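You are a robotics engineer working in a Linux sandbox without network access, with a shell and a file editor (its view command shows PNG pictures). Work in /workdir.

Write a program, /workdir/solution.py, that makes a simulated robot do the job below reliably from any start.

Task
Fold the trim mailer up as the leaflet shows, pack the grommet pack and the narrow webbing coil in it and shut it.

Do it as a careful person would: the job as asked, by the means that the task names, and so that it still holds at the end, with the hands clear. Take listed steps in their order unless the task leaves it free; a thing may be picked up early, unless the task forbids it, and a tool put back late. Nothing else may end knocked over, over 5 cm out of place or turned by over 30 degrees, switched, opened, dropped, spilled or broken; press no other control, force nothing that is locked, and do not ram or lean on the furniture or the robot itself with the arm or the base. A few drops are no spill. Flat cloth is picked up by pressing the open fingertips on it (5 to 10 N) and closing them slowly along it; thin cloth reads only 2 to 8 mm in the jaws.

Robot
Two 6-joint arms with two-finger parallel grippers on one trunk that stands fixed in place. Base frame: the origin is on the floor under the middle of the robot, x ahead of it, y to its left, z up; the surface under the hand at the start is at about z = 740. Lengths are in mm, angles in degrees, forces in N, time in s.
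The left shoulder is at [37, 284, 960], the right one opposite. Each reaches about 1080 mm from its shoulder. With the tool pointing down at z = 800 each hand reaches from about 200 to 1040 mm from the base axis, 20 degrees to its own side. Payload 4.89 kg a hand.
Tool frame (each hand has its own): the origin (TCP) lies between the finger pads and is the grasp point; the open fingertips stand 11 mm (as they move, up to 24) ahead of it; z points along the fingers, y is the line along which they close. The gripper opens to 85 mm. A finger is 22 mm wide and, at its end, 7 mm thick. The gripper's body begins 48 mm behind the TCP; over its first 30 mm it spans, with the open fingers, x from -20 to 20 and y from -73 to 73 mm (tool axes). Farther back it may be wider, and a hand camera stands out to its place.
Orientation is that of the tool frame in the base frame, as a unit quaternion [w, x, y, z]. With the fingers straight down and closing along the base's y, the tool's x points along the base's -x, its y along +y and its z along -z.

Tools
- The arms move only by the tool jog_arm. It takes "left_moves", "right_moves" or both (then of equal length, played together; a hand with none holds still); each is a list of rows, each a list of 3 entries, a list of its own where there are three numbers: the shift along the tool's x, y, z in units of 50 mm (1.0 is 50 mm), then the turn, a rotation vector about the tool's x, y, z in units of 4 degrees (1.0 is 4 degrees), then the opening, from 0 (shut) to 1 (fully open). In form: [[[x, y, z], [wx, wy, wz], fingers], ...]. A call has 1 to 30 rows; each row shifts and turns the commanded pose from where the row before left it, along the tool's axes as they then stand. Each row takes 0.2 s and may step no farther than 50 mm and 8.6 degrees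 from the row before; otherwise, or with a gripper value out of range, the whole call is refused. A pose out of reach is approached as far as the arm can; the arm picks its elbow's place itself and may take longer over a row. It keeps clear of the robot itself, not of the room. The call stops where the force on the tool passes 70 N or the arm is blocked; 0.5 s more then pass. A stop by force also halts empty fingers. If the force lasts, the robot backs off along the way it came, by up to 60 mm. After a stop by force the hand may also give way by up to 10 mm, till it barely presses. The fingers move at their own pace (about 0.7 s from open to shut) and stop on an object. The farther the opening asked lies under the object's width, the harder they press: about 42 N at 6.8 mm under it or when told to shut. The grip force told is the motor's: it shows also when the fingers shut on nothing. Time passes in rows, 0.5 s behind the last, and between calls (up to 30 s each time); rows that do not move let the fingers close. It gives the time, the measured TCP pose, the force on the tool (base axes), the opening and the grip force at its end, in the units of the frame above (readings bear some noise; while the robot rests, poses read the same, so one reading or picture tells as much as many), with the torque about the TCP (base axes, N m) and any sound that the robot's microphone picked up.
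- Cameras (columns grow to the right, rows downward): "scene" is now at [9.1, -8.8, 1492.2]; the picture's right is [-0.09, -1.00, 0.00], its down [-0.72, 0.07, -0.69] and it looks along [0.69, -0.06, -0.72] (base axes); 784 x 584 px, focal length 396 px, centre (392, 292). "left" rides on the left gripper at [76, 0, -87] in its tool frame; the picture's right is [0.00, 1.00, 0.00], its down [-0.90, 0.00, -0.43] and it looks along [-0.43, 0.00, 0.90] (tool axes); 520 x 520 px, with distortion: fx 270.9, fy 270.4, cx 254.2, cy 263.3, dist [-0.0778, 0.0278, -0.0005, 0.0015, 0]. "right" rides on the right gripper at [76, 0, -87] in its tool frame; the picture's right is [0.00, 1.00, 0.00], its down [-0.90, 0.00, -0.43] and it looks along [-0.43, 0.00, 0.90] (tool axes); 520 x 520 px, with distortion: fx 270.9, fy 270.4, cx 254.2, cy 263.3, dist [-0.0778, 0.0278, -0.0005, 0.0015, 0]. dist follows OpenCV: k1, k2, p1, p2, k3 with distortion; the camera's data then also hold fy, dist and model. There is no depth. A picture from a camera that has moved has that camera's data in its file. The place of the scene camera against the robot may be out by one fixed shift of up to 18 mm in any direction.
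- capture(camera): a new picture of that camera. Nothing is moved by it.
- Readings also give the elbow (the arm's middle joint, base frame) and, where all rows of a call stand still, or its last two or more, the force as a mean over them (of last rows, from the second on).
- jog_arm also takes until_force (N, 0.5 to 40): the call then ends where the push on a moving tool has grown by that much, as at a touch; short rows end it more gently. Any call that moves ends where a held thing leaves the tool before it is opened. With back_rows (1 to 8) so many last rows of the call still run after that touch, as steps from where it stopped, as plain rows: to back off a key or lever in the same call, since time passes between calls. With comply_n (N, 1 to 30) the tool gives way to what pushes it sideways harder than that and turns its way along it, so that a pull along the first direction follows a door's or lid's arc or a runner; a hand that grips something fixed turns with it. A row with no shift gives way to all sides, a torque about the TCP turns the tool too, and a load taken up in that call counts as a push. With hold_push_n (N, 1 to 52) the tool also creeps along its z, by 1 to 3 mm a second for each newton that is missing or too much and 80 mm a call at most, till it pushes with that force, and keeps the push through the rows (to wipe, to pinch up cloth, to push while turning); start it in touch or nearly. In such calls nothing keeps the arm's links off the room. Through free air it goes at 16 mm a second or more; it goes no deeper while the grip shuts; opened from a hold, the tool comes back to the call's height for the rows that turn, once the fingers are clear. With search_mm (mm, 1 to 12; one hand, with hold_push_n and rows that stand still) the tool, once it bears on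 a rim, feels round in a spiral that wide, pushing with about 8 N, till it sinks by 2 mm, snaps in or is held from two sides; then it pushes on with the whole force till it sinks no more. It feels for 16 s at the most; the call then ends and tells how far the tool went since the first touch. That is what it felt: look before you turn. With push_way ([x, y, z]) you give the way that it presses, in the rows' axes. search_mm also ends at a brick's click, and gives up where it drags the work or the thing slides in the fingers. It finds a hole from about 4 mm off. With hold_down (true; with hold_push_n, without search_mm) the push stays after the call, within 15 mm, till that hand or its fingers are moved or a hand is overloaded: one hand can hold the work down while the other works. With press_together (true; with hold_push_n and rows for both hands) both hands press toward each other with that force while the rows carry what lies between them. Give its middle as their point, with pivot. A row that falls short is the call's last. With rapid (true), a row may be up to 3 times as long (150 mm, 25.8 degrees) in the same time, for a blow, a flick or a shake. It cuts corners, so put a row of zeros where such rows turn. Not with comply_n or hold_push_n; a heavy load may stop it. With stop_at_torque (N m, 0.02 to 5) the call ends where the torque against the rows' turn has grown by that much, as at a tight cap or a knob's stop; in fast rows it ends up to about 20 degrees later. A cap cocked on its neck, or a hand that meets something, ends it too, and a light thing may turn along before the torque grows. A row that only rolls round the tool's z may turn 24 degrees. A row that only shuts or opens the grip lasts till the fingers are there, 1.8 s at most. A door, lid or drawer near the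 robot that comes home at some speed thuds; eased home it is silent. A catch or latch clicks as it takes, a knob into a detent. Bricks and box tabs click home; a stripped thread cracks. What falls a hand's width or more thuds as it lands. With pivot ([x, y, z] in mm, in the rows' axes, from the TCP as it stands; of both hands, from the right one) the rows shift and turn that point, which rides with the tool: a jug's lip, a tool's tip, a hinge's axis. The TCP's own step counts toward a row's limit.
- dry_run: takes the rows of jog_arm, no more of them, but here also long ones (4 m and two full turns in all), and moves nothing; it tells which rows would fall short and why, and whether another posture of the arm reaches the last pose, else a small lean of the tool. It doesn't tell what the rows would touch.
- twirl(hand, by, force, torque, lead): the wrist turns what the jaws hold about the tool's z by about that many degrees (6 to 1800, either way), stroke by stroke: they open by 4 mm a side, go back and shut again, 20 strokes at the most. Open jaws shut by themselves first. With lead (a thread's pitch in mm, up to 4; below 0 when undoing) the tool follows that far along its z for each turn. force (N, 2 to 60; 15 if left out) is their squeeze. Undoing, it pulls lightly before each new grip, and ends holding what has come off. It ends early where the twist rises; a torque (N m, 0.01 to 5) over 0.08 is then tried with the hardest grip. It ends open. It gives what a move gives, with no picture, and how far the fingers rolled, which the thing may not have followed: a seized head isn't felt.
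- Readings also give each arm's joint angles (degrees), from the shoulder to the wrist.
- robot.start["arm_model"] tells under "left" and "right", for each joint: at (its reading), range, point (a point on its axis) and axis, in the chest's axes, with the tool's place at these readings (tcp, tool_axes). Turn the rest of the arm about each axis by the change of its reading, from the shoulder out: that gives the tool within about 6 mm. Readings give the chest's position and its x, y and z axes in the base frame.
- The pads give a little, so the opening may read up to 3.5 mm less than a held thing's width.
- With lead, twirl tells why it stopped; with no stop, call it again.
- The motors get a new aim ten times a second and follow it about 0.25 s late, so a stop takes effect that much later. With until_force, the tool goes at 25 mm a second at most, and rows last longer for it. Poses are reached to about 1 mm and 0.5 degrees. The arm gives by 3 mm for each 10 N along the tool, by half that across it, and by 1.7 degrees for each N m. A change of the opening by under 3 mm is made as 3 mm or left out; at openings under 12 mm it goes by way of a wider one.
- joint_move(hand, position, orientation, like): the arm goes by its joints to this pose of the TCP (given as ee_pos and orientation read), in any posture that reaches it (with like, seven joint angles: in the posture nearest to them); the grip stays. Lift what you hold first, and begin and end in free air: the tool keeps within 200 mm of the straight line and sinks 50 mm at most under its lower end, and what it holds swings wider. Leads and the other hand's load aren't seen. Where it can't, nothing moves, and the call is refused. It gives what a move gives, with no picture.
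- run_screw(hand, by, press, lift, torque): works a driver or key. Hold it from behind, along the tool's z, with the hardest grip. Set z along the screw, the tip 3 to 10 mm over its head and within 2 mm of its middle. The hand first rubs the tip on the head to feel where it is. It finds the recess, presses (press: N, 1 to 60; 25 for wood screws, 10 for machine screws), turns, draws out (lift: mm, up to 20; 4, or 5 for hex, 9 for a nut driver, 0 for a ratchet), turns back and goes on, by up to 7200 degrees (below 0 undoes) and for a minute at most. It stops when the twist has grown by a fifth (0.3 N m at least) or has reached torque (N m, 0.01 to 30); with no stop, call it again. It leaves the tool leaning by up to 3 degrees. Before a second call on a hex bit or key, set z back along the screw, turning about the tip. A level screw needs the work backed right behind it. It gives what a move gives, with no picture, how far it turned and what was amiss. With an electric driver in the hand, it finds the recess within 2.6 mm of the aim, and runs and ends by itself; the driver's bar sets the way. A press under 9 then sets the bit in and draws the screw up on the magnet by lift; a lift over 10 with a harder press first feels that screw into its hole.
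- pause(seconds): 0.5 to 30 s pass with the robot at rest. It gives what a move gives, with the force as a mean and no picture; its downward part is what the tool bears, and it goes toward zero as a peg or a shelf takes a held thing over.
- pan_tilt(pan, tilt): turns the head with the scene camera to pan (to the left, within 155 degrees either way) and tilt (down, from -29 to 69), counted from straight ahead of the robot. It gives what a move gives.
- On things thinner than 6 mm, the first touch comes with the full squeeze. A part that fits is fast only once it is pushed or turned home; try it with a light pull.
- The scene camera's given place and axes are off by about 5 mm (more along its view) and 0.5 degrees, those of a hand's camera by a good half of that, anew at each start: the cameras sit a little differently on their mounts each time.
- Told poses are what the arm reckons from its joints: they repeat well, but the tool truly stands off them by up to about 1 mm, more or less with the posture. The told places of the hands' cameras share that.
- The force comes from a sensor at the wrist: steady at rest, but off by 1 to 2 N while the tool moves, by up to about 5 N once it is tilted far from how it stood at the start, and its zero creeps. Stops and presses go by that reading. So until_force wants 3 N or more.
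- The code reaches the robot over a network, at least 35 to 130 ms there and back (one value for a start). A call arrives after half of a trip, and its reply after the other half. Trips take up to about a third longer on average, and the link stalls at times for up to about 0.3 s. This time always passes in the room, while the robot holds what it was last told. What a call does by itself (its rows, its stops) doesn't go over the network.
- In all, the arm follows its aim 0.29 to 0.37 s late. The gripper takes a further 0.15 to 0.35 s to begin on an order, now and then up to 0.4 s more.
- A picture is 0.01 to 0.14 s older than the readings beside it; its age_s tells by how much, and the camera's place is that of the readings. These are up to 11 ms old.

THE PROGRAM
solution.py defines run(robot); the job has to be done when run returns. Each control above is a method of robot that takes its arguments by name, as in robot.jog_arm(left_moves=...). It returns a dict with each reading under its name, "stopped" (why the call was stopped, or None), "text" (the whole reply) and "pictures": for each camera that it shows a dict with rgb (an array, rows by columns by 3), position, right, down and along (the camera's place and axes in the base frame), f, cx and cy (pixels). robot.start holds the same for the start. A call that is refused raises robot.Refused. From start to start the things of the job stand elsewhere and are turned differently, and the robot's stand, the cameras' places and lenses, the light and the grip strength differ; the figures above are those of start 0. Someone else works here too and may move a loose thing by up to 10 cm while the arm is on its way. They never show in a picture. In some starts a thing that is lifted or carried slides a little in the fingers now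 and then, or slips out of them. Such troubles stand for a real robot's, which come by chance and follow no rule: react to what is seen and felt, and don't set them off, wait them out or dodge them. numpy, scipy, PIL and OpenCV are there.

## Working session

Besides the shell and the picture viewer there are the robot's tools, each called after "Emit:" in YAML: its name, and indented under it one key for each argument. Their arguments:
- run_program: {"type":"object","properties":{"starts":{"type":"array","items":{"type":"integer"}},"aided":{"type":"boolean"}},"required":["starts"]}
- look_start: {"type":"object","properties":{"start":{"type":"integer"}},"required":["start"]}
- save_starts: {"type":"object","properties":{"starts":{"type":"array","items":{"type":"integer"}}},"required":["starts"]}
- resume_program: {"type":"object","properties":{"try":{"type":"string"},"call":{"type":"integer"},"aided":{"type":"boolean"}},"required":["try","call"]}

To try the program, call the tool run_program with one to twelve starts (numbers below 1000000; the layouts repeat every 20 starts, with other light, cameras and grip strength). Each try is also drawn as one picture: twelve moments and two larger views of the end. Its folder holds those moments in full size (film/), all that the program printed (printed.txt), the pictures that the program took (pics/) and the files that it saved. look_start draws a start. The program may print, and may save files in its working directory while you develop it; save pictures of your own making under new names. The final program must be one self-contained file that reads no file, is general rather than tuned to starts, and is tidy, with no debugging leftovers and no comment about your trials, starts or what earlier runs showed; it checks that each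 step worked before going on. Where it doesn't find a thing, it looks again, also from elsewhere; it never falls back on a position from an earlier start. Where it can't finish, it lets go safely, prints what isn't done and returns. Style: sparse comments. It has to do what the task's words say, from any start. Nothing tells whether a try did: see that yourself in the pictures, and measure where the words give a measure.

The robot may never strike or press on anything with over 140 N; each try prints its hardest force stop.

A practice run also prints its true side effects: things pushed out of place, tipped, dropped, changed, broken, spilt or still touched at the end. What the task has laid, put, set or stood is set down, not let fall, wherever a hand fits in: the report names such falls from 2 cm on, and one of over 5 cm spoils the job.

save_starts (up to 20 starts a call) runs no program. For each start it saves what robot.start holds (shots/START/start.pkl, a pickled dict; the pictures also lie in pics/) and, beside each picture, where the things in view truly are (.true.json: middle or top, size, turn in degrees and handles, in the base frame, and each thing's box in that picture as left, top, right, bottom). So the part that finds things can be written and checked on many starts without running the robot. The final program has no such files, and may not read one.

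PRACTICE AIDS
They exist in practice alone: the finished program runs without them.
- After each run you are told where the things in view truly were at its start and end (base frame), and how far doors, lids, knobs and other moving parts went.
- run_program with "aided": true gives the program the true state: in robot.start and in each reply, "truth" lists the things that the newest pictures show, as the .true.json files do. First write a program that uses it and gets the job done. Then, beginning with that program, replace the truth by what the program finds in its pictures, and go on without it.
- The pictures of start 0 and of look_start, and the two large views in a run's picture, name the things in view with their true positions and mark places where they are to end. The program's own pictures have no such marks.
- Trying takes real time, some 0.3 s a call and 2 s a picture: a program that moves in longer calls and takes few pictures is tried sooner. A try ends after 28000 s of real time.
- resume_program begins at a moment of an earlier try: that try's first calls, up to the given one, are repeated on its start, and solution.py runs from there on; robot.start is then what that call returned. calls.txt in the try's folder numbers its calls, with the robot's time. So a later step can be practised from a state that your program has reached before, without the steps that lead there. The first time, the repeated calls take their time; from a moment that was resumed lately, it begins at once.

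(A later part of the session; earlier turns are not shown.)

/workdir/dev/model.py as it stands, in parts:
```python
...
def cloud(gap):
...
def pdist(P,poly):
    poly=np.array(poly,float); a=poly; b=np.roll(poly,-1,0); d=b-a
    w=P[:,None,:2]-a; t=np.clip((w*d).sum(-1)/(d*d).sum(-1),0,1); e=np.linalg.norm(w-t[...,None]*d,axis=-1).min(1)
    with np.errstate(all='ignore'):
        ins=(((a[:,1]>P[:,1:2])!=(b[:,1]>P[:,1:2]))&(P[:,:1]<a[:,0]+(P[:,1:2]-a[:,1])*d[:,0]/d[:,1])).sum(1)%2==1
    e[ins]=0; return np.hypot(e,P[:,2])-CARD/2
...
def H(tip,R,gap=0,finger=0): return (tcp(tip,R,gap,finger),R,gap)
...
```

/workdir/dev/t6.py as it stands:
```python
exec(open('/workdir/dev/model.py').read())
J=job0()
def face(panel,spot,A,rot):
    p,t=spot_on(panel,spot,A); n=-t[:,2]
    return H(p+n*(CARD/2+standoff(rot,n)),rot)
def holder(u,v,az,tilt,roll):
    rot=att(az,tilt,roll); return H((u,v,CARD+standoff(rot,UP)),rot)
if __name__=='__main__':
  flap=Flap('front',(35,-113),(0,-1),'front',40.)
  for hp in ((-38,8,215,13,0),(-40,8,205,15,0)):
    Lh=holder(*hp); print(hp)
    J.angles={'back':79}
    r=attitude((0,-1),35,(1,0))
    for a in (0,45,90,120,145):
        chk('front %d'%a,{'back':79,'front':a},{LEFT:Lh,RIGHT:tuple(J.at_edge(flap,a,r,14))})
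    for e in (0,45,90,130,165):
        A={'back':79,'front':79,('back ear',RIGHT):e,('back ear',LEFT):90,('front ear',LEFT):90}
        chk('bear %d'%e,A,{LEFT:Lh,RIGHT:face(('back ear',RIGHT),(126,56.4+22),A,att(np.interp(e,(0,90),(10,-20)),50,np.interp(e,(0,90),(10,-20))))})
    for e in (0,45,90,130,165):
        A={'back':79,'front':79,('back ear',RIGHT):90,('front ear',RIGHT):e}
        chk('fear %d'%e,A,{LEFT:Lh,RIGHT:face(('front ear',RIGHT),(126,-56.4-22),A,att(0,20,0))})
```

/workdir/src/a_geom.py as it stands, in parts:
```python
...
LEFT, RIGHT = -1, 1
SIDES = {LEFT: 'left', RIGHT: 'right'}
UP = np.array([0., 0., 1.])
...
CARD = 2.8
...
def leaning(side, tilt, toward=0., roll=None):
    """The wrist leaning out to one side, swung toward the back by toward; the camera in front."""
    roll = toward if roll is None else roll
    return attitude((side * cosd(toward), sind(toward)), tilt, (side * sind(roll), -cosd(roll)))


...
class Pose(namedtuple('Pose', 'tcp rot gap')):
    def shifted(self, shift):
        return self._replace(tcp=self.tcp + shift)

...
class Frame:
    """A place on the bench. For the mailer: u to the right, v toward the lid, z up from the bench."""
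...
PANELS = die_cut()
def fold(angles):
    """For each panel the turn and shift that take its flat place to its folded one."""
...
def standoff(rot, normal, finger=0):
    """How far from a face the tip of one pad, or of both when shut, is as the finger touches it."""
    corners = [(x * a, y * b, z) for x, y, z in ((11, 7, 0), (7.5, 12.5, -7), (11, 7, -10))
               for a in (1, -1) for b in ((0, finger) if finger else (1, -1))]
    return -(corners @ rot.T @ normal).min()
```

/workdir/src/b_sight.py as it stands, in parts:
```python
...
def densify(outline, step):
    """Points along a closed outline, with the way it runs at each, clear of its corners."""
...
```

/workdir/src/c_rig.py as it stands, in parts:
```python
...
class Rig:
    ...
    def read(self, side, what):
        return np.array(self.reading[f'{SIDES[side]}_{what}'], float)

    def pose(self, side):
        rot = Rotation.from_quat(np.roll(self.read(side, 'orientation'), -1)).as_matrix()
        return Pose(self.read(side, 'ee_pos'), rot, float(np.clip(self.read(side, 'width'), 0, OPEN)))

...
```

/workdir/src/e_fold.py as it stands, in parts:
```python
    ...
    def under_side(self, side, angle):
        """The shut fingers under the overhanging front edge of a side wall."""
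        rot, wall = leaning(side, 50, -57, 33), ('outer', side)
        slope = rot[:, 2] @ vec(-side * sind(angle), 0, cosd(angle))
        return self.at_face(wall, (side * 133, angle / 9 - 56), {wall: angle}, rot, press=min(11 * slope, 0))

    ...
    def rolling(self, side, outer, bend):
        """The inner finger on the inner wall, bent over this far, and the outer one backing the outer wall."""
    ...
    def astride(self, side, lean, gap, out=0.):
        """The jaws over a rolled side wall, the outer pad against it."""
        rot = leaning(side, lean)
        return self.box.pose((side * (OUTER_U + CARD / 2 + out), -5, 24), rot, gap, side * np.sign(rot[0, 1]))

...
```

```bash
cd /workdir; cat src/e_fold.py src/g_shut.py dev/tail.py dev/build.sh
```

```text
    # ------------------------------------------------------------ creasing

    def standby(self, side):
        return self.box.pose((side * 240, -40, 150), leaning(side, 15))

    def hold(self, side, spot, rot, newtons=32., over=110.):
        """Pins the mailer to the bench."""
        pose = self.box.pose(spot + standoff(rot, UP) * UP, rot)
        self.touch_down(side, pose, pose.shifted(over * UP))
        rig = self.rig
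        rig.bear(side, -newtons * UP, slack=4., tries=2)
        rig.play({side: [rig.aim[side]] * 3}, hold_push_n=newtons, hold_down=True,
                 push_way=(-UP @ rig.aim[side].rot).tolist())
        self.note('held', side)
        if rig.force(side)[2] < newtons * .7:
            raise Failure('the mailer could not be held down')

    def hold_floor(self, side):
        self.hold(side, (side * 28, -4, CARD), leaning(side, 13, -25, -15))

    def let_go(self, side, rise=110.):
        rig = self.rig
        rig.push(side, rig.aim[side].shifted(rig.pose(side).tcp - rig.aim[side].tcp + 3 * UP), step=5.)
        rig.move(side, rig.aim[side].shifted(rise * UP))

    def at_face(self, panel, spot, angles, rot, gap=0., finger=0, press=0.):
        """The pose whose fingertip touches the outer face of a panel at this spot."""
        point, turn = spot_on(panel, spot, {**self.angles, **angles})
        normal = -turn[:, 2]
        return self.box.pose(point + normal * (CARD / 2 + standoff(rot, normal, finger) - press), rot, gap, finger)

    def at_edge(self, flap, angle, rot, overlap=0., depth=0.):
        """The pose whose outer pad lies behind the flap's free edge, reaching overlap past it."""
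        point, turn = spot_on(flap.panel, flap.spot, {**self.angles, flap.crease: angle})
        outward, inner = turn @ unit([*flap.outward, 0]), turn[:, 2]
        tip = point - depth * outward - inner * min(overlap / 5, CARD / 2)
        tip = tip + overlap * (rot[:, 2] if rot[:, 2] @ inner < 0 else -outward)
        return self.box.pose(tip, rot, flap.gap, np.sign(rot[:2, 1] @ flap.outward))

    def pry(self, side, flap, rot, newtons):
        """Bends a flap up by the friction of one pad on its edge, so that it stays a little off the bench."""
        rig, outward = self.rig, unit([*flap.outward, 0])
        start = self.at_edge(flap, 0, rot, depth=-8)
        self.touch_down(side, start, start.shifted(70 * UP))
        if not rig.feel(side, self.box.axes @ (-16 * outward + .2 * UP), step=1.5):
            raise Failure('the edge of a flap was not felt')
        miss = rig.aim[side].tcp - self.at_edge(flap, 0, rot).tcp
        self.note('edge', side, miss)
        depth, last = 0., 0.
        for angle in (0, 2, 4.5, 8, 13, 20, 30, 45):
            turn = spot_on(flap.panel, flap.spot, {flap.crease: last})[1]
            bearing = rig.force(side) @ self.box.axes @ turn @ outward
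            depth += np.clip(.3 * (newtons * cosd(2 * last) - bearing), -1., 2.)
            rig.push(side, *[self.at_edge(flap, a, rot, depth=depth).shifted(miss)
                             for a in sweep(last, angle, 5)], step=4. + last / 2)
            last = angle
            self.note('pry %d %.1f' % (angle, depth), side)
        rig.push(side, *[self.at_edge(flap, a, rot, depth=depth).shifted(miss) for a in sweep(45, 14, 8)],
                 self.at_edge(flap, 12, rot, depth=-12), step=25.)
        self.note('pried')

    def swing(self, side, flap, rot, start, end, overlap=14.):
        """Carries a flap round its crease on the face of one pad."""
        self.rig.push(side, *[self.at_edge(flap, a, rot, overlap, np.interp(a, (45, 70), (1., 0)))
                              for a in (start, *sweep(start, end, 6))], step=25.)
        self.note('swung %d' % end, side)

    def raise_back(self):
        rig = self.rig
        self.hold(LEFT, (10, -40, CARD), attitude((0, -1), 58), over=60.)
        flap = Flap(('wing', RIGHT), (111, 206.4), (.33, .94), 'back', 60.)
        self.pry(RIGHT, flap, attitude(flap.outward, 12, (.94, -.33)), 7.)
        flap, rot = flap._replace(spot=(113, 209.5), outward=(0, 1)), attitude((0, 1), 25, (1, 0))
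        rig.move(RIGHT, self.at_edge(flap, 6.5, rot, 14, -10))
        self.swing(RIGHT, flap, rot, 6.5, 60)
        self.swing(RIGHT, flap, rot, 60, 136, 22.)
        self.swing(RIGHT, flap, rot, 136, 60, 22.)
        rot = leaning(RIGHT, 62, 30, 0)

        def pose(angle, press=0.):
            return self.at_face('back', (72, WALL_V + 46), {'back': angle}, rot, press=press)
        start = pose(46)
        rig.move(RIGHT, rig.aim[RIGHT].shifted(self.box.axes @ vec(75, 15, -10)), start.shifted(-80 * start.rot[:, 2]), start)
        self.note('behind', RIGHT)
        rig.push(RIGHT, *[pose(a) for a in sweep(46, 136, 8)], step=25.)
        self.note('136', RIGHT)
        rig.push(RIGHT, *[pose(a) for a in sweep(136, 147, 4)], step=25.)
        self.note('150', RIGHT)
        rig.wait(SETTLE)
        self.note('waited', RIGHT)
        rig.push(RIGHT, *[pose(a) for a in sweep(147, 70, 10)], step=25.)
        rig.move(RIGHT, rig.aim[RIGHT].shifted(-100 * start.rot[:, 2]), self.standby(RIGHT))
        self.angles['back'] = 84.
        self.let_go(LEFT, 60.)

    def raise_front(self):
        rig = self.rig
        self.hold(LEFT, (-45, 13, CARD), leaning(LEFT, 15, -30, 0))
        flap, rot = Flap('front', (35, -113), (0, -1), 'front', 40.), attitude((0, -1), 35, (1, 0))
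        start = self.at_edge(flap, -4, rot, 14, -8)
        rig.move(RIGHT, start.shifted(self.box.axes @ vec(30, -20, 70)), start.shifted(self.box.axes @ vec(0, -5, 15)), start)
        self.swing(RIGHT, flap, rot, -4, 136)
        self.swing(RIGHT, flap, rot, 136, 146)
        rig.wait(SETTLE)
        self.note('waited')
        self.swing(RIGHT, flap, rot, 146, 70)
        rig.move(RIGHT, rig.aim[RIGHT].shifted(self.box.axes @ vec(0, -25, 45)))
        self.angles['front'] = 84.

    def fold_ear(self, side, wall):
        """Sweeps an ear round with the shut fingertips, far enough for it to stay square."""
        rig, ear = self.rig, (wall + ' ear', side)
        spot = side * 129, (WALL_V + 12) * (1 if wall == 'back' else -1)

        def pose(angle, press=0.):
            rot = leaning(side, 49, np.interp(angle, (0, 90), (10, -20))) if wall == 'back' else leaning(side, 15)
            return self.at_face(ear, spot, {ear: angle}, rot, press=press)
        start = pose(0, -28)
        rig.move(side, start.shifted(start.rot[:, 2] * -80), start)
        for a0, a1 in ((0, 90), (90, 160)):
            rig.push(side, *[pose(a) for a in sweep(a0, a1, 15)], step=20.)
            self.note('ear %d' % a1, side)
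        rig.wait(3)
        rig.push(side, *[pose(a) for a in sweep(160, 70, 20)], step=25.)
        self.note('ear back')
        rig.move(side, rig.aim[side].shifted(60 * UP + (self.box.axes @ vec(side * 40, -15, 0) if wall == 'back' else 0)))
        self.angles[ear] = 90.

    def fold_ears(self, side):
        rig = self.rig
        rig.move(side, self.standby(side))
        self.fold_ear(side, 'back')
        self.fold_ear(side, 'front')
        rig.move(side, self.standby(side))

    def draw_to_edge(self, side):
        """Slides the mailer by the foot of its front wall till the side flaps overhang the bench."""
        rig, rot = self.rig, leaning(side, 15, 60, 0)
        foot = vec(0, CARD / 2 - WALL_V + standoff(rot, vec(0, 1, 0)), 6 + standoff(rot, UP))
        way = vec(0, 35 - self.bench.local(self.box.origin)[1], 0)
        rig.move(side, self.box.pose(foot + vec(0, 25, 25), rot), self.box.pose(foot + vec(0, 6, 0), rot))
        rig.push(side, self.box.pose(foot + way, rot), step=9.)
        self.box = Frame(self.box.point(way), self.box.yaw)
        rig.move(side, self.box.pose(foot + vec(0, 20, 10), rot), self.box.pose(foot + vec(0, 20, 110), rot), self.standby(side))
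        self.note('drawn')

    def under_side(self, side, angle):
        """The shut fingers under the overhanging front edge of a side wall."""
        rot, wall = leaning(side, 50, -57, 33), ('outer', side)
        slope = rot[:, 2] @ vec(-side * sind(angle), 0, cosd(angle))
        return self.at_face(wall, (side * 133, angle / 9 - 56), {wall: angle}, rot, press=min(11 * slope, 0))

    def raise_side(self, side):
        rig, start = self.rig, self.under_side(side, -8)
        rig.move(side, start.shifted(self.box.axes @ vec(0, -40, 50)), start.shifted(self.box.axes @ vec(0, -25, 0)), start)
        for a0, a1 in ((-8, 15), (15, 45), (45, 75), (75, 92), (92, 35)):
            rig.push(side, *[self.under_side(side, a) for a in sweep(a0, a1, 8)], step=20.)
            self.note('side %d' % a1, side)

    def rolling(self, side, outer, bend):
        """The inner finger on the inner wall, bent over this far, and the outer one backing the outer wall."""
        top = min(.8 * bend, 94.)
        angles = {('outer', side): outer, ('top', side): top, ('inner', side): bend - top}
        lean = np.interp(bend, (100, 155), (35, 0))
        rot = leaning(side, lean)
        finger = -side * np.sign(rot[0, 1])
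        tip = self.box.local(self.at_face(('inner', side), (side * 195, -5), angles, rot, 56., finger).tip(finger))
        gap = 56. if bend < 80 else (OUTER_U + CARD / 2 - side * tip[0]) / cosd(lean)
        return self.box.pose(tip, rot, gap, finger)

    def astride(self, side, lean, gap, out=0.):
        """The jaws over a rolled side wall, the outer pad against it."""
        rot = leaning(side, lean)
        return self.box.pose((side * (OUTER_U + CARD / 2 + out), -5, 24), rot, gap, side * np.sign(rot[0, 1]))

    def pinch_side(self, side):
        """Squeezes the roll flat; rocking the jaws outward eases the tabs over the floor."""
        rig = self.rig
        for _ in range(3):
            rig.push(side, self.astride(side, 0, 26), self.astride(side, -3, 23, 1.2))
            rig.push(side, self.astride(side, -3, 21, 1.2)._replace(gap=0.))
            for lean in (1, 4, 7, 0):
                width = rig.width(side)
                self.note('pinch', side, lean, width)
                if width > 12 or not lean:
                    rig.push(side, self.astride(side, lean, width)._replace(gap=0.))
            if 6 < rig.width(side) < 12:
                return
        raise Failure(f'the {SIDES[side]} wall would not roll flat')

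    def roll_side(self, side):
        rig = self.rig
        start = self.rolling(side, 40, 0).shifted(self.box.axes @ vec(side * 28, 0, 0))
        rig.move(side, rig.aim[side].shifted(self.box.axes @ vec(side * 10, -35, -5)),
                 start.shifted(self.box.axes @ vec(side * 15, -90, 0)), start)
        rig.push(side, *[self.rolling(side, a, 0) for a in sweep(40, 90, 10)], step=25.)
        rig.push(side, *[self.rolling(side, 90, a) for a in sweep(0, 100, 8)], step=20.)
        self.note('roll 100', side)
        rig.push(side, *[self.rolling(side, 90, a) for a in sweep(100, 150, 4)], step=20.)
        self.note('roll 150', side)
        self.pinch_side(side)
        rig.grip(side, 24)
        top = self.box.pose((side * 88, -5, 63), leaning(side, 0))
        rig.move(side, rig.aim[side].shifted(48 * UP))
        self.touch_down(side, top, top.shifted(10 * UP))
        rig.bear(side, -30 * UP, tries=4)
        self.note('seated', side, rig.clicks)
        self.let_go(side, 20.)
        self.angles.update({(name, side): 90. for name in ('outer', 'top', 'inner')}, front=88., back=88.)

    def slide_back(self, side):
        """Takes the box by a side wall and sets it well onto the bench."""
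        rig, grip = self.rig, self.box.pose((side * 90, -5, 35), leaning(side, 0), 10.)
        rig.move(side, grip._replace(gap=30.).shifted(45 * UP), grip._replace(gap=30.))
        if not 6 < rig.grip(side, 0) < 13:
            raise Failure('the side wall was not gripped')
        way = self.bench.axes @ vec(0, 95 - self.bench.local(self.box.origin)[1], 0)
        rig.push(side, rig.aim[side].shifted(way), step=15.)
        self.box = Frame(self.box.origin + way, self.box.yaw)
        rig.grip(side, 30)
        rig.move(side, rig.aim[side].shifted(50 * UP), self.standby(side))
        self.note('slid')

    # ------------------------------------------------------------ shutting

    def on_tuck(self, side, u, lean, bend=0., gap=0.):
        """The jaws on the tuck flap from its free edge, the flap bent over this far."""
        angles = {**self.angles, 'lid': -bend / 14, 'tuck': bend}
        point, turn = spot_on('tuck', (side * u, TUCK_V + 16), angles)
        upright = attitude((side, 0), lean, (side, 0))
        return self.box.pose(point, turn @ spin((1, 0, 0), -90) @ upright, 3.)._replace(gap=gap)

    def take_tuck(self, side, u, lean):
        rig, pose = self.rig, self.on_tuck(side, u, lean, gap=45.)
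        over = pose.shifted(-50 * pose.rot[:, 2])
        rig.move(side, over.shifted(self.box.axes @ vec(side * 90, -60, 0)), over, pose)
        width = rig.grip(side, 0)
        self.note('tuck taken', side, width)

    def leave_tuck(self, side):
        rig = self.rig
        rig.grip(side, 45)
        over = rig.aim[side].shifted(-50 * rig.aim[side].rot[:, 2])
        rig.move(side, over, over.shifted(self.box.axes @ vec(side * 110, -50, 0)), self.standby(side))

    def fold_wing(self, side):
        rig, wing = self.rig, ('wing', side)

        def pose(angle, press=0.):
            rot = leaning(side, 55, np.interp(angle, (0, 90), (15, -20)))
            return self.at_face(wing, (side * 119, 182), {wing: angle}, rot, press=press)
        start = pose(0, -22)
        rig.move(side, start.shifted(-70 * start.rot[:, 2]), start)
        rig.push(side, *map(pose, sweep(0, 90, 15)), step=20.)
        self.note('wing 90', side)
        rig.push(side, *map(pose, sweep(90, 162, 15)), step=20.)
        self.note('wing 162', side)
        rig.wait(3)
        rig.push(side, *map(pose, sweep(162, 70, 20)), step=25.)
        rig.move(side, self.standby(side))
        self.angles[wing] = 90.
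        self.note('wing left')

    def bend_tuck(self, side):
        """Creases the tuck flap only so far that it keeps the spring which holds the lid shut."""
        rig = self.rig
        rig.push(side, *[self.on_tuck(side, 25, 15, a) for a in sweep(0, 72, 8)], step=30.)
        self.note('tuck bent', side)
        rig.wait(4)
        rig.push(side, *[self.on_tuck(side, 25, 15, a) for a in sweep(72, 40, 8)], step=30.)
        rig.grip(side, 45)
        rig.move(side, rig.aim[side].shifted(-50 * rig.aim[side].rot[:, 2]))
        self.angles['tuck'] = 40.
        self.note('tuck left')

    def over_lid(self, side, lid, tuck=None, lean=-20.):
        """The rear finger on the lid and, if its angle is given, the front one on the tuck flap."""
        angles = {**self.angles, 'lid': lid, 'tuck': tuck or 0.}
        rear, turn = spot_on('lid', (0, TUCK_V - 26), angles)
        front, tuck_turn = spot_on('tuck', (0, TUCK_V + 19), angles)
        rear, front = rear - turn[:, 2] * CARD / 2, front - tuck_turn[:, 2] * CARD / 2
        gap = 75.
        if tuck:
            gap, lean = np.linalg.norm(rear - front), np.degrees(np.arctan2(*(rear - front)[:0:-1]))
        rot = attitude((0, -1), lean, (side, 0))
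        return self.box.pose(rear, rot, gap, np.sign(rot[1, 1]))

    def close_lid(self, side):
        rig = self.rig
        start = self.over_lid(side, -10)
        rig.move(side, start.shifted(80 * UP), start)
        for a0, a1 in ((-10, 25), (25, 38), (38, 52)):
            rig.push(side, *[self.over_lid(side, a) for a in sweep(a0, a1, 5)], step=20.)
            self.note('lid %d' % a1, side)
        for lid, tuck in ((52, 42), (53, 60), (54, 80), (55, 100), (57, 114), (64, 114), (72, 112)):
            rig.push(side, self.over_lid(side, lid, tuck), step=5.)
            self.note('lid %d %d' % (lid, tuck), side)
        rig.push(side, self.over_lid(side, 74, 70), self.over_lid(side, 80, 50), step=5.)
        self.note('freed', side)
        rig.push(side, self.over_lid(side, 90, 20), step=5.)
        self.note('down', side)
        rig.move(side, rig.aim[side].shifted(25 * UP))
        self.note('off', side)


import time
np.set_printoptions(suppress=True, precision=1, linewidth=170)
SHORT = {'left': 'L', 'right': 'R', 'front': 'F', 'back': 'B', 'outer': 'o', 'inner': 'i', 'wall': '', 'top': 't', 'ear': 'e', 'lid': 'lid', 'wing': 'wg', 'flap': ''}
def T(rig): return {t['name']: t for t in rig.reading.get('truth') or []}
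def tr(rig, tag='', side=None, F=None):
    D = T(rig)
    s = ' '.join(''.join(SHORT.get(w, w) for w in n.split()[2:]) + '=%d' % round(t['now']) for n, t in sorted(D.items()) if 'now' in t and abs(t['now']) > 1.4)
    m = D.get('trim mailer')
    m = '%s y%d%s' % (','.join('%d' % a for a in m['centre'][:2]), m['yaw'], ' t%d' % m['tilt'] if m['tilt'] else '') if m else ''
    ax = F.axes if F else np.eye(3)
    f = ' '.join('%s(%s)' % ('LR'[k > 0], ','.join('%.0f' % a for a in rig.force(k) @ ax)) for k in SIDES)
    snd = [l for l in rig.reading['text'].split('\n') if 'sound' in l.lower() or 'click' in l.lower()]
    print('%5.1f %s | %s | %s | %s' % (rig.reading['time_s'], tag, s, m, f), (F.local(rig.pose(side).tip()) if F else rig.pose(side).tcp) if side else '', snd or '', rig.reading['stopped'] and rig.reading['stopped'][:50] or '')
def true_frame(rig, z=740.):
    m = T(rig)['trim mailer']
    return Frame([*m['centre'][:2], z], m['yaw'])
Job.note = lambda self, tag='', side=None, *more: tr(self.rig, tag + ''.join(' %s' % m for m in more), side, self.box)
def state(job):
    print('STATE job.box = Frame(%s, %.2f); job.bench = Frame(%s, %.2f); job.level = %s' % (np.round(job.box.origin, 1).tolist(), job.box.yaw, np.round(job.bench.origin, 1).tolist(), job.bench.yaw, {k: round(float(v), 1) for k, v in job.level.items()}), '; job.rig.mounts.update({%s})' % ', '.join('%r: vec(*%s)' % (k, np.round(v, 2).tolist()) for k, v in job.rig.mounts.items() if v.any()))
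def guarded(f):
    def run(robot):
        job = Job(robot)
        try: f(job, job.rig)
        except Failure as e: print('FAILURE', e); job.note('fail')
    return run
def s10(job):
    job.box = Frame([638.9, 0.4, 739.9], -90.30); job.bench = Frame([555.1, 0.0, 739.9], -89.52); job.level = {-1: 740.1, 1: 739.9} ; job.rig.mounts.update({'left': vec(*[0.49, 0.46, 4.65, -0.14, 0.16, 0.29]), 'right': vec(*[1.42, -1.44, 2.16, -0.2, -0.14, -0.12])})
def need(rig, name, lo):
    t = T(rig).get('trim mailer ' + name)
    if t and t['now'] < lo: raise Failure('%s only %.0f' % (name, t['now']))
#!/bin/bash
# usage: build.sh [dev tail]
cd /workdir
cat src/[a-z]_*.py > solution.py
[ -n "$1" ] && cat dev/tail.py "$1" >> solution.py
python3 -m py_compile solution.py
```

```bash
cd /workdir; cat dev/model.py dev/t7.py dev/e1.py dev/v.py
```

```text
import sys,pickle,json
exec(open('/workdir/src/a_geom.py').read())
from scipy.spatial import cKDTree
from PIL import Image
np.set_printoptions(suppress=True,linewidth=160)
AM=pickle.load(open('/workdir/shots/0/start.pkl','rb'))['arm_model']
NAME={LEFT:'left',RIGHT:'right'}
def fk(s,q):
    m=AM[NAME[s]]; R=np.eye(3); t=np.zeros(3); pts=[]; axs=[]
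    for i in range(7):
        if i==2: continue
        p=np.array(m['point'][i]); a=np.array(m['axis'][i]); pts.append(R@p+t+[0,0,960]); axs.append(R@a)
        B=spin(a,q[i]-m['at'][i]); t=t+R@(p-B@p); R=R@B
    return R@np.array(m['tcp'])+t+[0,0,960], R@np.array(m['tool_axes']).T, pts, axs
def ik(s,p,R,q0=None):
    m=AM[NAME[s]]; q=np.array(m['at'] if q0 is None else q0,float); idx=[0,1,3,4,5,6]; rg=np.array(m['range'])
    for it in range(120):
        P,Q,pts,axs=fk(s,q); e=np.r_[p-P,200*Rotation.from_matrix(R@Q.T).as_rotvec()]
        if np.linalg.norm(e)<.2: break
        J=np.array([np.r_[np.cross(a,P-o),200*a] for o,a in zip(pts,axs)]).T
        e=e*min(1,40/np.linalg.norm(e))
        q[idx]+=np.degrees(np.linalg.solve(J.T@J+25*np.eye(6),J.T@e)); q=np.clip(q,rg[:,0],rg[:,1])
    return q,np.linalg.norm(e)
def prism(poly,hx,x0=0):
    return np.array([(x0+sx*hx,y,z) for sx in(-1,1) for y,z in poly],float)
def cyl(r,z0,z1): return np.array([(r*cosd(a),r*sind(a),z) for z in(z0,z1) for a in range(0,360,30)])
def bar(a,b,r):
    a,b=np.array(a,float),np.array(b,float); d=unit(b-a); n=np.array([-d[1],d[0]])
    return [a-d*r*.7+n*r*.7,a+n*r,b+n*r,b+d*r*.7+n*r*.7,b+d*r*.7-n*r*.7,b-n*r,a-n*r,a-d*r*.7-n*r*.7]
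def parts(gap):
    T=tip_reach(gap); g=gap/2; P={}
    ph=np.arcsin((g-5.7)/57.5); d=np.arcsin(37/57.5)-ph
    k=np.array([30.6,-83.5])+np.array([[np.cos(d),-np.sin(d)],[np.sin(d),np.cos(d)]])@[31.5,-4.1]
    for s in(-1,1):
        f=lambda L:[(s*y,z) for y,z in L]
        P['pad',s]=prism(f([(g,T),(g+7,T),(g+7,T-38),(g,T-38)]),11)
        P['backing',s]=prism(f([(g+7,T-7),(g+12.5,T-7),(g+12.5,T-40),(g+7,T-40)]),7.5)
        P['follower',s]=prism(f([(g+2,T-38),(g+13,T-39),(g+30,T-46),(g+32,T-53),(g+2,T-53)]),13.5)
        P['coupler',s]=prism(f(bar((g+26,T-51),k+[1,-3],6.5)),13.5)
        P['link',s]=prism(f(bar((g+7.5,T-45),(13.2,-77.5),6)),19.5)
    P['palm']=prism([(-22,-52),(22,-52),(42,-85),(37,-100),(-37,-100),(-42,-85)],15)
    P['body']=cyl(38,-100,-215)
    P['block']=prism([(-20,-85),(20,-85),(20,-128),(-20,-128)],14,-42)
    P['camera']=np.array([(x,y,z) for y in(-20,20) for x,z in((65,-96),(88,-85),(102,-112),(80,-123),(37,-130),(37,-118))],float)
    return P
from scipy.spatial import ConvexHull
_c={}
def cloud(gap):
    gap=round(gap)
    if gap not in _c:
        o={}
        for n,V in parts(gap).items():
            H=ConvexHull(V); L=[]; st=2 if n[0] in('pad','backing') else 4
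            for a,b,c in V[H.simplices]:
                m=int(max(np.linalg.norm(b-a),np.linalg.norm(c-a))/st)+1
                i,j=np.meshgrid(range(m+1),range(m+1)); k=i+j<=m
                L.append(a+np.outer(i[k]/m,b-a)+np.outer(j[k]/m,c-a))
            L=np.vstack(L); o[n]=L[np.unique(np.round(L/st*2),axis=0,return_index=True)[1]]
        _c[gap]=o
    return _c[gap]
def pdist(P,poly):
    poly=np.array(poly,float); a=poly; b=np.roll(poly,-1,0); d=b-a
    w=P[:,None,:2]-a; t=np.clip((w*d).sum(-1)/(d*d).sum(-1),0,1); e=np.linalg.norm(w-t[...,None]*d,axis=-1).min(1)
    with np.errstate(all='ignore'):
        ins=(((a[:,1]>P[:,1:2])!=(b[:,1]>P[:,1:2]))&(P[:,:1]<a[:,0]+(P[:,1:2]-a[:,1])*d[:,0]/d[:,1])).sum(1)%2==1
    e[ins]=0; return np.hypot(e,P[:,2])-CARD/2
def tcp(tip,R,gap,finger=0): return np.array(tip,float)-R@[0,finger*gap/2,tip_reach(gap)]
def nm(n): return n if isinstance(n,str) else n[0]+'LR'[n[1]>0]
def arm_caps(s,q):
    P,Q,pts,axs=fk(s,q); z=Q[:,2]
    sh=pts[1]; el=pts[2]; w1=pts[3]; w2=pts[4]; w3=pts[5]
    return [(sh,el+(sh-el)@axs[1]*axs[1],60),(el,w1,45),(w1,w2,45),(w2,w3,45),(w3+(w3-P)*.15,P-z*100,42)]
def segd(a,b,c,d):
    t=np.linspace(0,1,25)[:,None]; return cKDTree(a+t*(b-a)).query(c+t*(d-c))[0].min()
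M0=Frame([632,0,740],-90)
def chk(tag,angles,hands,M=M0,lim=12,q0=None):
    pl=fold(angles); out=[]; W={}; Q={}
    for s,(p,R,gap) in hands.items():
        C={n:V@R.T+p for n,V in cloud(gap).items()}; W[s]=np.vstack(list(C.values())); L=[]
        for pn,(r,t) in pl.items():
            best=min((pdist((V-t)@r,PANELS[pn][3]).min(),nm(n)) for n,V in C.items())
            if best[0]<lim: L.append('%s:%s %.0f'%(nm(pn),best[1],best[0]))
        low=min((V[:,2].min(),nm(n)) for n,V in C.items() if n[0] not in('pad','backing'))
        Q[s],e=ik(s,M.point(p),M.axes@R)
        out.append('%s[%s] low %s %.0f q%s%s'%('LR'[s>0],', '.join(L),low[1],low[0],np.round(Q[s][[0,3,4,5,6]]).astype(int).tolist(),' UNREACH' if e>1 else ''))
    if len(W)==2:
        d=min(segd(a,b,c,d)-r1-r2 for a,b,r1 in arm_caps(LEFT,Q[LEFT]) for c,d,r2 in arm_caps(RIGHT,Q[RIGHT]))
        out.append('hands %.0f arms %.0f'%(cKDTree(W[LEFT]).query(W[RIGHT][::3])[0].min(),d))
    print(tag,' | '.join(out))
def draw(angles,hands,az=-60,el=25,S=1.3,size=(520,420),c=(0,20,80)):
    f=-vec(cosd(el)*cosd(az),cosd(el)*sind(az),sind(el)); r=unit(np.cross(f,UP)); d=np.cross(f,r)
    img=np.full((size[1],size[0],3),235,np.uint8); Z=np.full(img.shape[:2],1e9)
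    def face(V,col):
        n=np.cross(V[1]-V[0],V[-1]-V[0])
        if len(V)>3: n=np.cross(V-V.mean(0),np.roll(V,-1,0)-V.mean(0)).sum(0)
        if np.linalg.norm(n)<1e-6: return
        n=unit(n); Pp=np.c_[(V-c)@r*S+size[0]/2,(V-c)@d*S+size[1]/2]
        m=np.zeros(img.shape[:2],np.uint8); cv2.fillPoly(m,[np.round(Pp).astype(np.int32)],1)
        if len(V)>3: cv2.polylines(m,[np.round(Pp).astype(np.int32)],True,2)
        y,x=np.nonzero(m)
        if abs(n@f)<.02 or not len(x): return
        z=((V[0]-c)@n-(x-size[0]/2)/S*(r@n)-(y-size[1]/2)/S*(d@n))/(f@n); k=z<Z[y,x]; y,x=y[k],x[k]
        Z[y,x]=z[k]; img[y,x]=np.outer(np.where(m[y,x]==2,.4,1),np.array(col)*(.55+.45*abs(n@unit([.3,-.5,.8]))))
    for V in outlines(angles).values(): face(V,(225,175,110))
    for s,(p,R,gap) in hands.items():
        for n,V in parts(gap).items():
            V=V@R.T+p
            for t in ConvexHull(V).simplices: face(V[t],(230,60,60) if n[0]=='pad' else (90,110,150) if s>0 else (100,140,100))
    return img
def sheet(ims,n=3,path='/workdir/z.png'):
    ims=list(ims)
    while len(ims)%n: ims.append(np.zeros_like(ims[0]))
    Image.fromarray(np.vstack([np.hstack(ims[i:i+n]) for i in range(0,len(ims),n)])).save(path)
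def H(tip,R,gap=0,finger=0): return (tcp(tip,R,gap,finger),R,gap)
def table(h,edge=-81):
    p,R,gap=h; best=(99,'')
    for n,V in cloud(gap).items():
        if n[0] in('pad','backing'): continue
        V=V@R.T+p; d=np.where(V[:,1]>edge,V[:,2],np.hypot(np.maximum(V[:,2],0),V[:,1]-edge)).min(); best=min(best,(round(d),nm(n)))
    return best
_s={}
def sparse(gap):
    gap=round(gap)
    if gap not in _s:
        V=np.vstack([V for n,V in cloud(gap).items()]); V=V[np.unique(np.round(V/5),axis=0,return_index=True)[1]]
        _s[gap]=V[V[:,2]<tip_reach(gap)-18]
    return _s[gap]
def clear(h,As,skip=(),edge=-81):
    p,R,gap=h; V=sparse(gap)@R.T+p
    best=np.where(V[:,1]>edge,V[:,2],np.hypot(np.maximum(V[:,2],0),V[:,1]-edge)).min()-3+5
    for A in As:
        for pn,(r,t) in fold(A).items():
            if pn in skip or abs(r[2,2])>.999 and t[2]<2: continue
            L=(V-t)@r; L=L[np.abs(L[:,2])<best+2]
            if len(L): best=min(best,pdist(L,PANELS[pn][3]).min())
    return best
def att(az,tilt,roll): return attitude((cosd(az),sind(az)),tilt,(sind(roll),-cosd(roll)))
def job0():
    g=globals(); src=''.join(open('/workdir/src/'+f).read() for f in sorted(os.listdir('/workdir/src')) if f.endswith('.py') and f[0]>'a' and f[0]!='z'); exec(src,g)
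    J=Job.__new__(Job); J.box=Frame([0,0,0],0); J.angles={}; return J
import os
exec(open('/workdir/dev/t6.py').read().split("if __name__")[0])
M=Frame([590,0,740],-90)
A={'back':88,'front':88,**{(w+' ear',s):90 for w in('front','back') for s in SIDES},**{(n,LEFT):90 for n in('outer','top','inner')}}; J.angles=A
side=RIGHT
rot=leaning(-side,13,-25,-15); Lh=H((-side*28,-4,CARD+standoff(rot,UP)),rot)
for b in (80,120,150):
    top=min(.8*b,94); B={**A,('outer',side):90,('top',side):top,('inner',side):b-top}; p=J.rolling(side,90,b)
    chk('roll %d g%.0f'%(b,p.gap),B,{-side:Lh,side:tuple(p)},M)
chk('in',B,{-side:Lh,side:tuple(J.astride(side,-3,23,1.2))},M)
A.update({(n,RIGHT):90 for n in('outer','top','inner')})
M=Frame([648,0,740],-90); ims=[]
for side in SIDES:
  for e in (0,90,162):
    w=('wing',side); rot=leaning(side, 55, np.interp(e, (0, 90), (15, -20)))
    hs={side:tuple(J.at_face(w,(side*119,182),{w:e},rot)),-side:tuple(J.on_tuck(-side,25,15,gap=3))}
    chk('wing %d'%e,{**A,w:e},hs,M)
A.update({('wing',s):90 for s in SIDES})
rot=leaning(RIGHT,40); Rh=H((92,-10,60.7+standoff(rot,UP)),rot)
for b in (0,40,72):
    hs={LEFT:tuple(J.on_tuck(LEFT,25,15,b,3)),RIGHT:Rh}; B={**A,'lid':-b/14,'tuck':b}
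    chk('tuck %d'%b,B,hs,M)
ims.append(draw(B,hs,az=180,el=5,S=1,size=(400,330),c=(0,-20,130)))
for l,t in ((0,None),(25,None),(52,None),(52,42),(54,80),(57,114),(72,112),(74,70),(80,50),(90,20)):
    p=J.over_lid(LEFT,l,t); hs={LEFT:tuple(p),RIGHT:Rh}; B={**A,'lid':l,'tuck':(t or 40) if l<73 else 100 if l<85 else 90}
    chk('lid %d %s g%.0f'%(l,t,p.gap),B,hs,M); ims.append(draw(B,{LEFT:hs[LEFT]},az=180,el=5,S=1,size=(400,330),c=(0,20,130)))
sheet(ims,4)

@guarded
def run(job, rig):
    s10(job)
    job.box = Frame([592.6, .6, 739.9], -88.9)
    side = LEFT
    rot = leaning(side, 0)
    rig.move(side, job.box.pose((side * 90, 0, 75), rot, 26))
    job.touch_down(side, job.box.pose((side * 88, 0, 63), rot), job.box.pose((side * 88, 0, 75), rot))
    job.note('touch', side); print(rig.reading['text'])
    for n in (8, 14, 20, 28):
        rig.bear(side, -n * UP, slack=1., tries=1); job.note('press %d' % n, side)
        print([l for l in rig.reading['text'].split('\n') if not l.startswith(('left_', 'right_', 'chest', 'time', 'head'))], [k for k in rig.reading if not k.startswith(('left_', 'right_'))])
    job.let_go(side, 30); job.note('up')
    rig.move(side, job.box.pose((side * 120, 10, 150), leaning(side, 15), OPEN)); rig.look(side)
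    rig.move(side, job.standby(side))
    job.let_go(RIGHT)
    rig.move(RIGHT, job.box.pose((20, 0, 110), leaning(RIGHT, 30, 0, 90), OPEN)); rig.look(RIGHT); job.note('end')
import json,pickle,time,sys,glob
from PIL import Image
for f in ('a_geom','b_sight'): exec(open('/workdir/src/%s.py'%f).read())
np.set_printoptions(suppress=True,linewidth=170,precision=2)
def load(p,mount=None):
    d=json.load(open(p+'.json')); d['rgb']=np.array(Image.open(p+'.png').convert('RGB'))
    return View(p.split('_')[-1],d,np.zeros(6) if mount is None else mount)
def truth(i):
    return {t['name']:t for t in json.load(open('/workdir/shots/%d/pics/000_scene.true.json'%i))['things']}
def overlay(v,frame,angles,S=2,reach=3):
    im=cv2.resize(v.rgb.astype(np.uint8),None,fx=S,fy=S,interpolation=cv2.INTER_CUBIC)
    for o in outlines(angles).values():
        P=densify(o[:,:2],3)[0] if 0 else np.vstack([np.linspace(a,b,8) for a,b in zip(o,np.roll(o,-1,0))])
        cv2.polylines(im,[np.round(((v.project(frame.point(P))+.5)*S-.5)*8).astype(np.int32)],True,(255,255,255),1,cv2.LINE_AA,3)
    for p in match_outline(v,frame,angles,reach)[3]: cv2.circle(im,tuple(np.round((p+.5)*S-.5).astype(int).tolist()),1,(255,0,0),-1)
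    return im
def sheet(ims,n=3,path='/workdir/z.png'):
    ims=list(ims); h=max(i.shape[0] for i in ims); w=max(i.shape[1] for i in ims)
    ims=[np.pad(i,((0,h-i.shape[0]),(0,w-i.shape[1]),(0,0))) for i in ims]
    while len(ims)%n: ims.append(np.zeros_like(ims[0]))
    Image.fromarray(np.vstack([np.hstack(ims[i:i+n]) for i in range(0,len(ims),n)])).save(path)
```

```bash
cd /workdir; tail -30 runs/025_start10/calls.txt | cut -c1-200; tail -25 runs/025_start10/printed.txt | cut -c1-260; ls runs/025_start10 runs/025_start10/pics; cat dev/t6.py dev/t8.py
```

```text
119 240.1 s jog_arm
120 242.1 s jog_arm
121 243.1 s jog_arm
122 244.0 s jog_arm
123 244.9 s jog_arm
124 245.8 s jog_arm
125 246.7 s jog_arm
126 247.7 s jog_arm
127 248.6 s jog_arm
128 249.5 s jog_arm
129 250.4 s jog_arm
130 251.3 s jog_arm
131 254.2 s jog_arm
132 255.5 s jog_arm
133 256.6 s jog_arm
134 257.7 s jog_arm
135 259.5 s jog_arm
136 260.5 s jog_arm
137 261.4 s jog_arm
138 262.3 s jog_arm
139 263.2 s jog_arm
140 264.5 s jog_arm
141 265.4 s jog_arm
142 266.6 s jog_arm
143 266.7 s capture
144 268.0 s jog_arm
145 268.9 s jog_arm
146 270.3 s jog_arm
147 273.2 s jog_arm
148 273.2 s capture
right_ee_pos: [595.4, -33.4, 767.0]
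right_orientation: [0.058, 0.0, 0.993, 0.103]
right_wrist_force: [-0.3, 0.1, 32.3]
right_still pressing with: 32
right_moment: [0.13, 0.38, 0.0]
right_width: 0.0
right_gripper_force: 26.5
right_joint angles: [20.9, 37.7, 0.0, 105.1, 153.3, 81.4, 21.6]
right_elbow: [300.1, -321.0, 1295.9]
left joints allow a turn about the tool's z of: [190.0, -150.0]
chest position: [-0.5, 0.0, 960.0]
chest axes: [[1.0, 0.0, 0.0007], [0.0, 1.0, 0.0], [-0.0007, 0.0, 1.0]]
head pan, tilt: [0.0, 46.0]
heard: click, click
stopped in row 6 (left hand): the force on the tool changed by as much as was asked; the commanded pose now lies on the row's line, as far along as the tool got
260.5 press 8 | B=88 F=88 LFe=90 Li=98 Lo=90 Lt=81 RBe=87 RFe=92 | 593,1 y-89 | L(-0,0,6) R(-0,-0,32) [-87.9   0.9  61.6]  
["left joints allow a turn about the tool's z of: [190.0, -150.0]"] ['stopped', 'text', 'time_s', "left joints allow a turn about the tool's z of", 'chest position', 'chest axes', 'head pan, tilt', 'truth', 'pictures']
261.4 press 14 | B=88 F=88 LFe=90 Li=98 Lo=90 Lt=81 RBe=87 RFe=92 | 593,1 y-89 | L(-0,-1,10) R(-0,-0,32) [-87.7   0.9  61.4]  
["left joints allow a turn about the tool's z of: [190.0, -150.0]"] ['stopped', 'text', 'time_s', "left joints allow a turn about the tool's z of", 'chest position', 'chest axes', 'head pan, tilt', 'truth', 'pictures']
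262.3 press 20 | B=88 F=88 LFe=90 Li=97 Lo=90 Lt=83 RBe=87 RFe=92 | 593,1 y-89 | L(1,-3,17) R(-0,0,32) [-86.9   1.1  61.3]  
["left joints allow a turn about the tool's z of: [190.0, -150.0]"] ['stopped', 'text', 'time_s', "left joints allow a turn about the tool's z of", 'chest position', 'chest axes', 'head pan, tilt', 'truth', 'pictures']
263.2 press 28 | B=88 F=88 LFe=90 Li=90 Lo=90 Lt=91 RBe=87 RFe=92 | 593,1 y-89 | L(1,-1,22) R(-0,1,31) [-86.8   1.1  60.4]  
["left joints allow a turn about the tool's z of: [190.0, -150.0]"] ['stopped', 'text', 'time_s', "left joints allow a turn about the tool's z of", 'chest position', 'chest axes', 'head pan, tilt', 'truth', 'pictures']
265.4 up | B=88 F=88 LFe=90 Li=90 Lo=90 Lt=90 RBe=87 RFe=92 | 593,1 y-89 | L(0,0,0) R(0,0,32)   
273.2 end | B=88 F=88 LFe=90 Li=90 Lo=90 Lt=90 RBe=87 RFe=92 | 603,-2 y-83 | L(-0,-0,0) R(0,0,0)   
runs/025_start10:
calls.txt
film
film.png
pics
printed.txt
solution.py

runs/025_start10/pics:
178_left.json
178_left.png
184_right.json
184_right.png
exec(open('/workdir/dev/model.py').read())
J=job0()
def face(panel,spot,A,rot):
    p,t=spot_on(panel,spot,A); n=-t[:,2]
    return H(p+n*(CARD/2+standoff(rot,n)),rot)
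def holder(u,v,az,tilt,roll):
    rot=att(az,tilt,roll); return H((u,v,CARD+standoff(rot,UP)),rot)
if __name__=='__main__':
  flap=Flap('front',(35,-113),(0,-1),'front',40.)
  for hp in ((-38,8,215,13,0),(-40,8,205,15,0)):
    Lh=holder(*hp); print(hp)
    J.angles={'back':79}
    r=attitude((0,-1),35,(1,0))
    for a in (0,45,90,120,145):
        chk('front %d'%a,{'back':79,'front':a},{LEFT:Lh,RIGHT:tuple(J.at_edge(flap,a,r,14))})
    for e in (0,45,90,130,165):
        A={'back':79,'front':79,('back ear',RIGHT):e,('back ear',LEFT):90,('front ear',LEFT):90}
        chk('bear %d'%e,A,{LEFT:Lh,RIGHT:face(('back ear',RIGHT),(126,56.4+22),A,att(np.interp(e,(0,90),(10,-20)),50,np.interp(e,(0,90),(10,-20))))})
    for e in (0,45,90,130,165):
        A={'back':79,'front':79,('back ear',RIGHT):90,('front ear',RIGHT):e}
        chk('fear %d'%e,A,{LEFT:Lh,RIGHT:face(('front ear',RIGHT),(126,-56.4-22),A,att(0,20,0))})
exec(open('/workdir/dev/t6.py').read().split("if __name__")[0])
import itertools
M=Frame([639,0,740],-90)
for tilt,tw,roll in ((62,45,0),(62,30,0),(55,45,0),(50,10,10),(62,20,-30),(50,70,0),(45,90,0)):
    rot=leaning(RIGHT,tilt,tw,roll)
    for a,back in ((50,100),(50,40),(50,0),(90,0),(145,0)):
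        h=face('back',(72,56.4+46),{'back':a},rot)
        q,e=ik(RIGHT,M.point(h[0]-back*rot[:,2]),M.axes@rot)
        print(tilt,tw,roll,a,back,np.round(q),round(e,1), round(clear((h[0]-back*rot[:,2],rot,0),[{'back':max(a,60)}])))
print(AM['right']['range'])
```

```bash
cd /workdir; cat > dev/t9.py <<'E'
exec(open('/workdir/dev/t6.py').read().split("if __name__")[0])
from scipy.optimize import differential_evolution
M=Frame([590,0,740],-90)
A={'back':88,'front':86,**{(w+' ear',s):90 for w in('front','back') for s in SIDES},**{(n,LEFT):90 for n in('outer','top','inner')}}; J.angles=A
side=RIGHT
poses=[J.rolling(side,90,b) for b in (0,40,80,100,120,135,150)]+[J.astride(side,-3,23,1.2),J.astride(side,0,26),J.astride(side,0,26).shifted(48*UP),J.box.pose((88,-5,63),leaning(side,0))]+[J.under_side(side,a) for a in (45,92)]
def allpts(gap):
    V=np.vstack(list(cloud(gap).values())); return V[np.unique(np.round(V/4),axis=0,return_index=True)[1]]
tree=cKDTree(np.vstack([allpts(p.gap)@p.rot.T+p.tcp for p in poses]))
# card cloud
def cardpts(A):
    out=[]
    for n,(r,t) in fold(A).items():
        if n=='base': continue
        poly=np.array(PANELS[n][3],float); g=np.stack(np.meshgrid(np.arange(poly[:,0].min(),poly[:,0].max()+.1,2),np.arange(poly[:,1].min(),poly[:,1].max()+.1,2)),-1).reshape(-1,2)
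        g=np.pad(g,((0,0),(0,1))); g=g[pdist(g,poly)<-1.3]; g=np.vstack([g,densify(poly,1.5)[0]]); out.append(g@r.T+t)
    return np.vstack(out)
if __name__=='__main__':
  C=[cardpts(A)]
  for b in (60,80,100,120,150):
    top=min(.8*b,94); C.append(cardpts({**A,('outer',side):90,('top',side):top,('inner',side):b-top}))
  C.append(cardpts({**A,'back':90,'lid':3}))
  C=np.vstack(C); C=C[np.unique(np.round(C),axis=0,return_index=True)[1]]; ct=cKDTree(C)
  V0=allpts(0)
  def ev(x):
    rot=leaning(-side,x[2],x[3],x[4]); p,R,g=H((-side*x[0],x[1],CARD+standoff(rot,UP)),rot); V=V0@R.T+p
    return ct.query(V,distance_upper_bound=40)[0].min()-1.4, tree.query(V,distance_upper_bound=40)[0].min()
  print(ev([28,-4,13,-25,-15]),ev([30,8,13,-30,0]))
  r=differential_evolution(lambda x:-min(ev(x)),[(0,45),(-25,25),(0,30),(-70,20),(-60,90)],maxiter=25,popsize=10,seed=1,polish=False)
  print(r.x.round(),ev(r.x))
  for x,f in sorted(zip(r.population.round().tolist(),r.population_energies),key=lambda a:a[1])[:12]: print(x,np.round(ev(x),1))
E
time python3 dev/t9.py
```

```text
(np.float64(-0.49455689470386843), np.float64(2.167150184409482)) (np.float64(0.28997448990374375), np.float64(3.536239286527754))
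[  3.  12.  27. -40.  44.] (np.float64(13.244769757879359), np.float64(12.540466277394044))
[3.0, 12.0, 27.0, -40.0, 44.0] [13.4 12.6]
[3.0, 7.0, 25.0, -38.0, 42.0] [13.5 11.9]
[3.0, 7.0, 27.0, -41.0, 42.0] [12.7 12.1]
[2.0, 10.0, 24.0, -34.0, 40.0] [12.6 11.7]
[2.0, 16.0, 28.0, -45.0, 41.0] [11.9 11.5]
[4.0, 9.0, 25.0, -39.0, 40.0] [12.2 12.1]
[3.0, 1.0, 24.0, -37.0, 36.0] [11.2 13. ]
[3.0, 9.0, 25.0, -34.0, 43.0] [12.3 12.3]
[9.0, 13.0, 25.0, -51.0, 35.0] [11.9 11.4]
[6.0, 15.0, 27.0, -49.0, 35.0] [11.  12.9]
[6.0, 10.0, 26.0, -47.0, 36.0] [11.5 13. ]
[10.0, 20.0, 27.0, -48.0, 44.0] [11.5 12.3]
real	1m36.522s
user	1m36.478s
sys	0m0.112s
```

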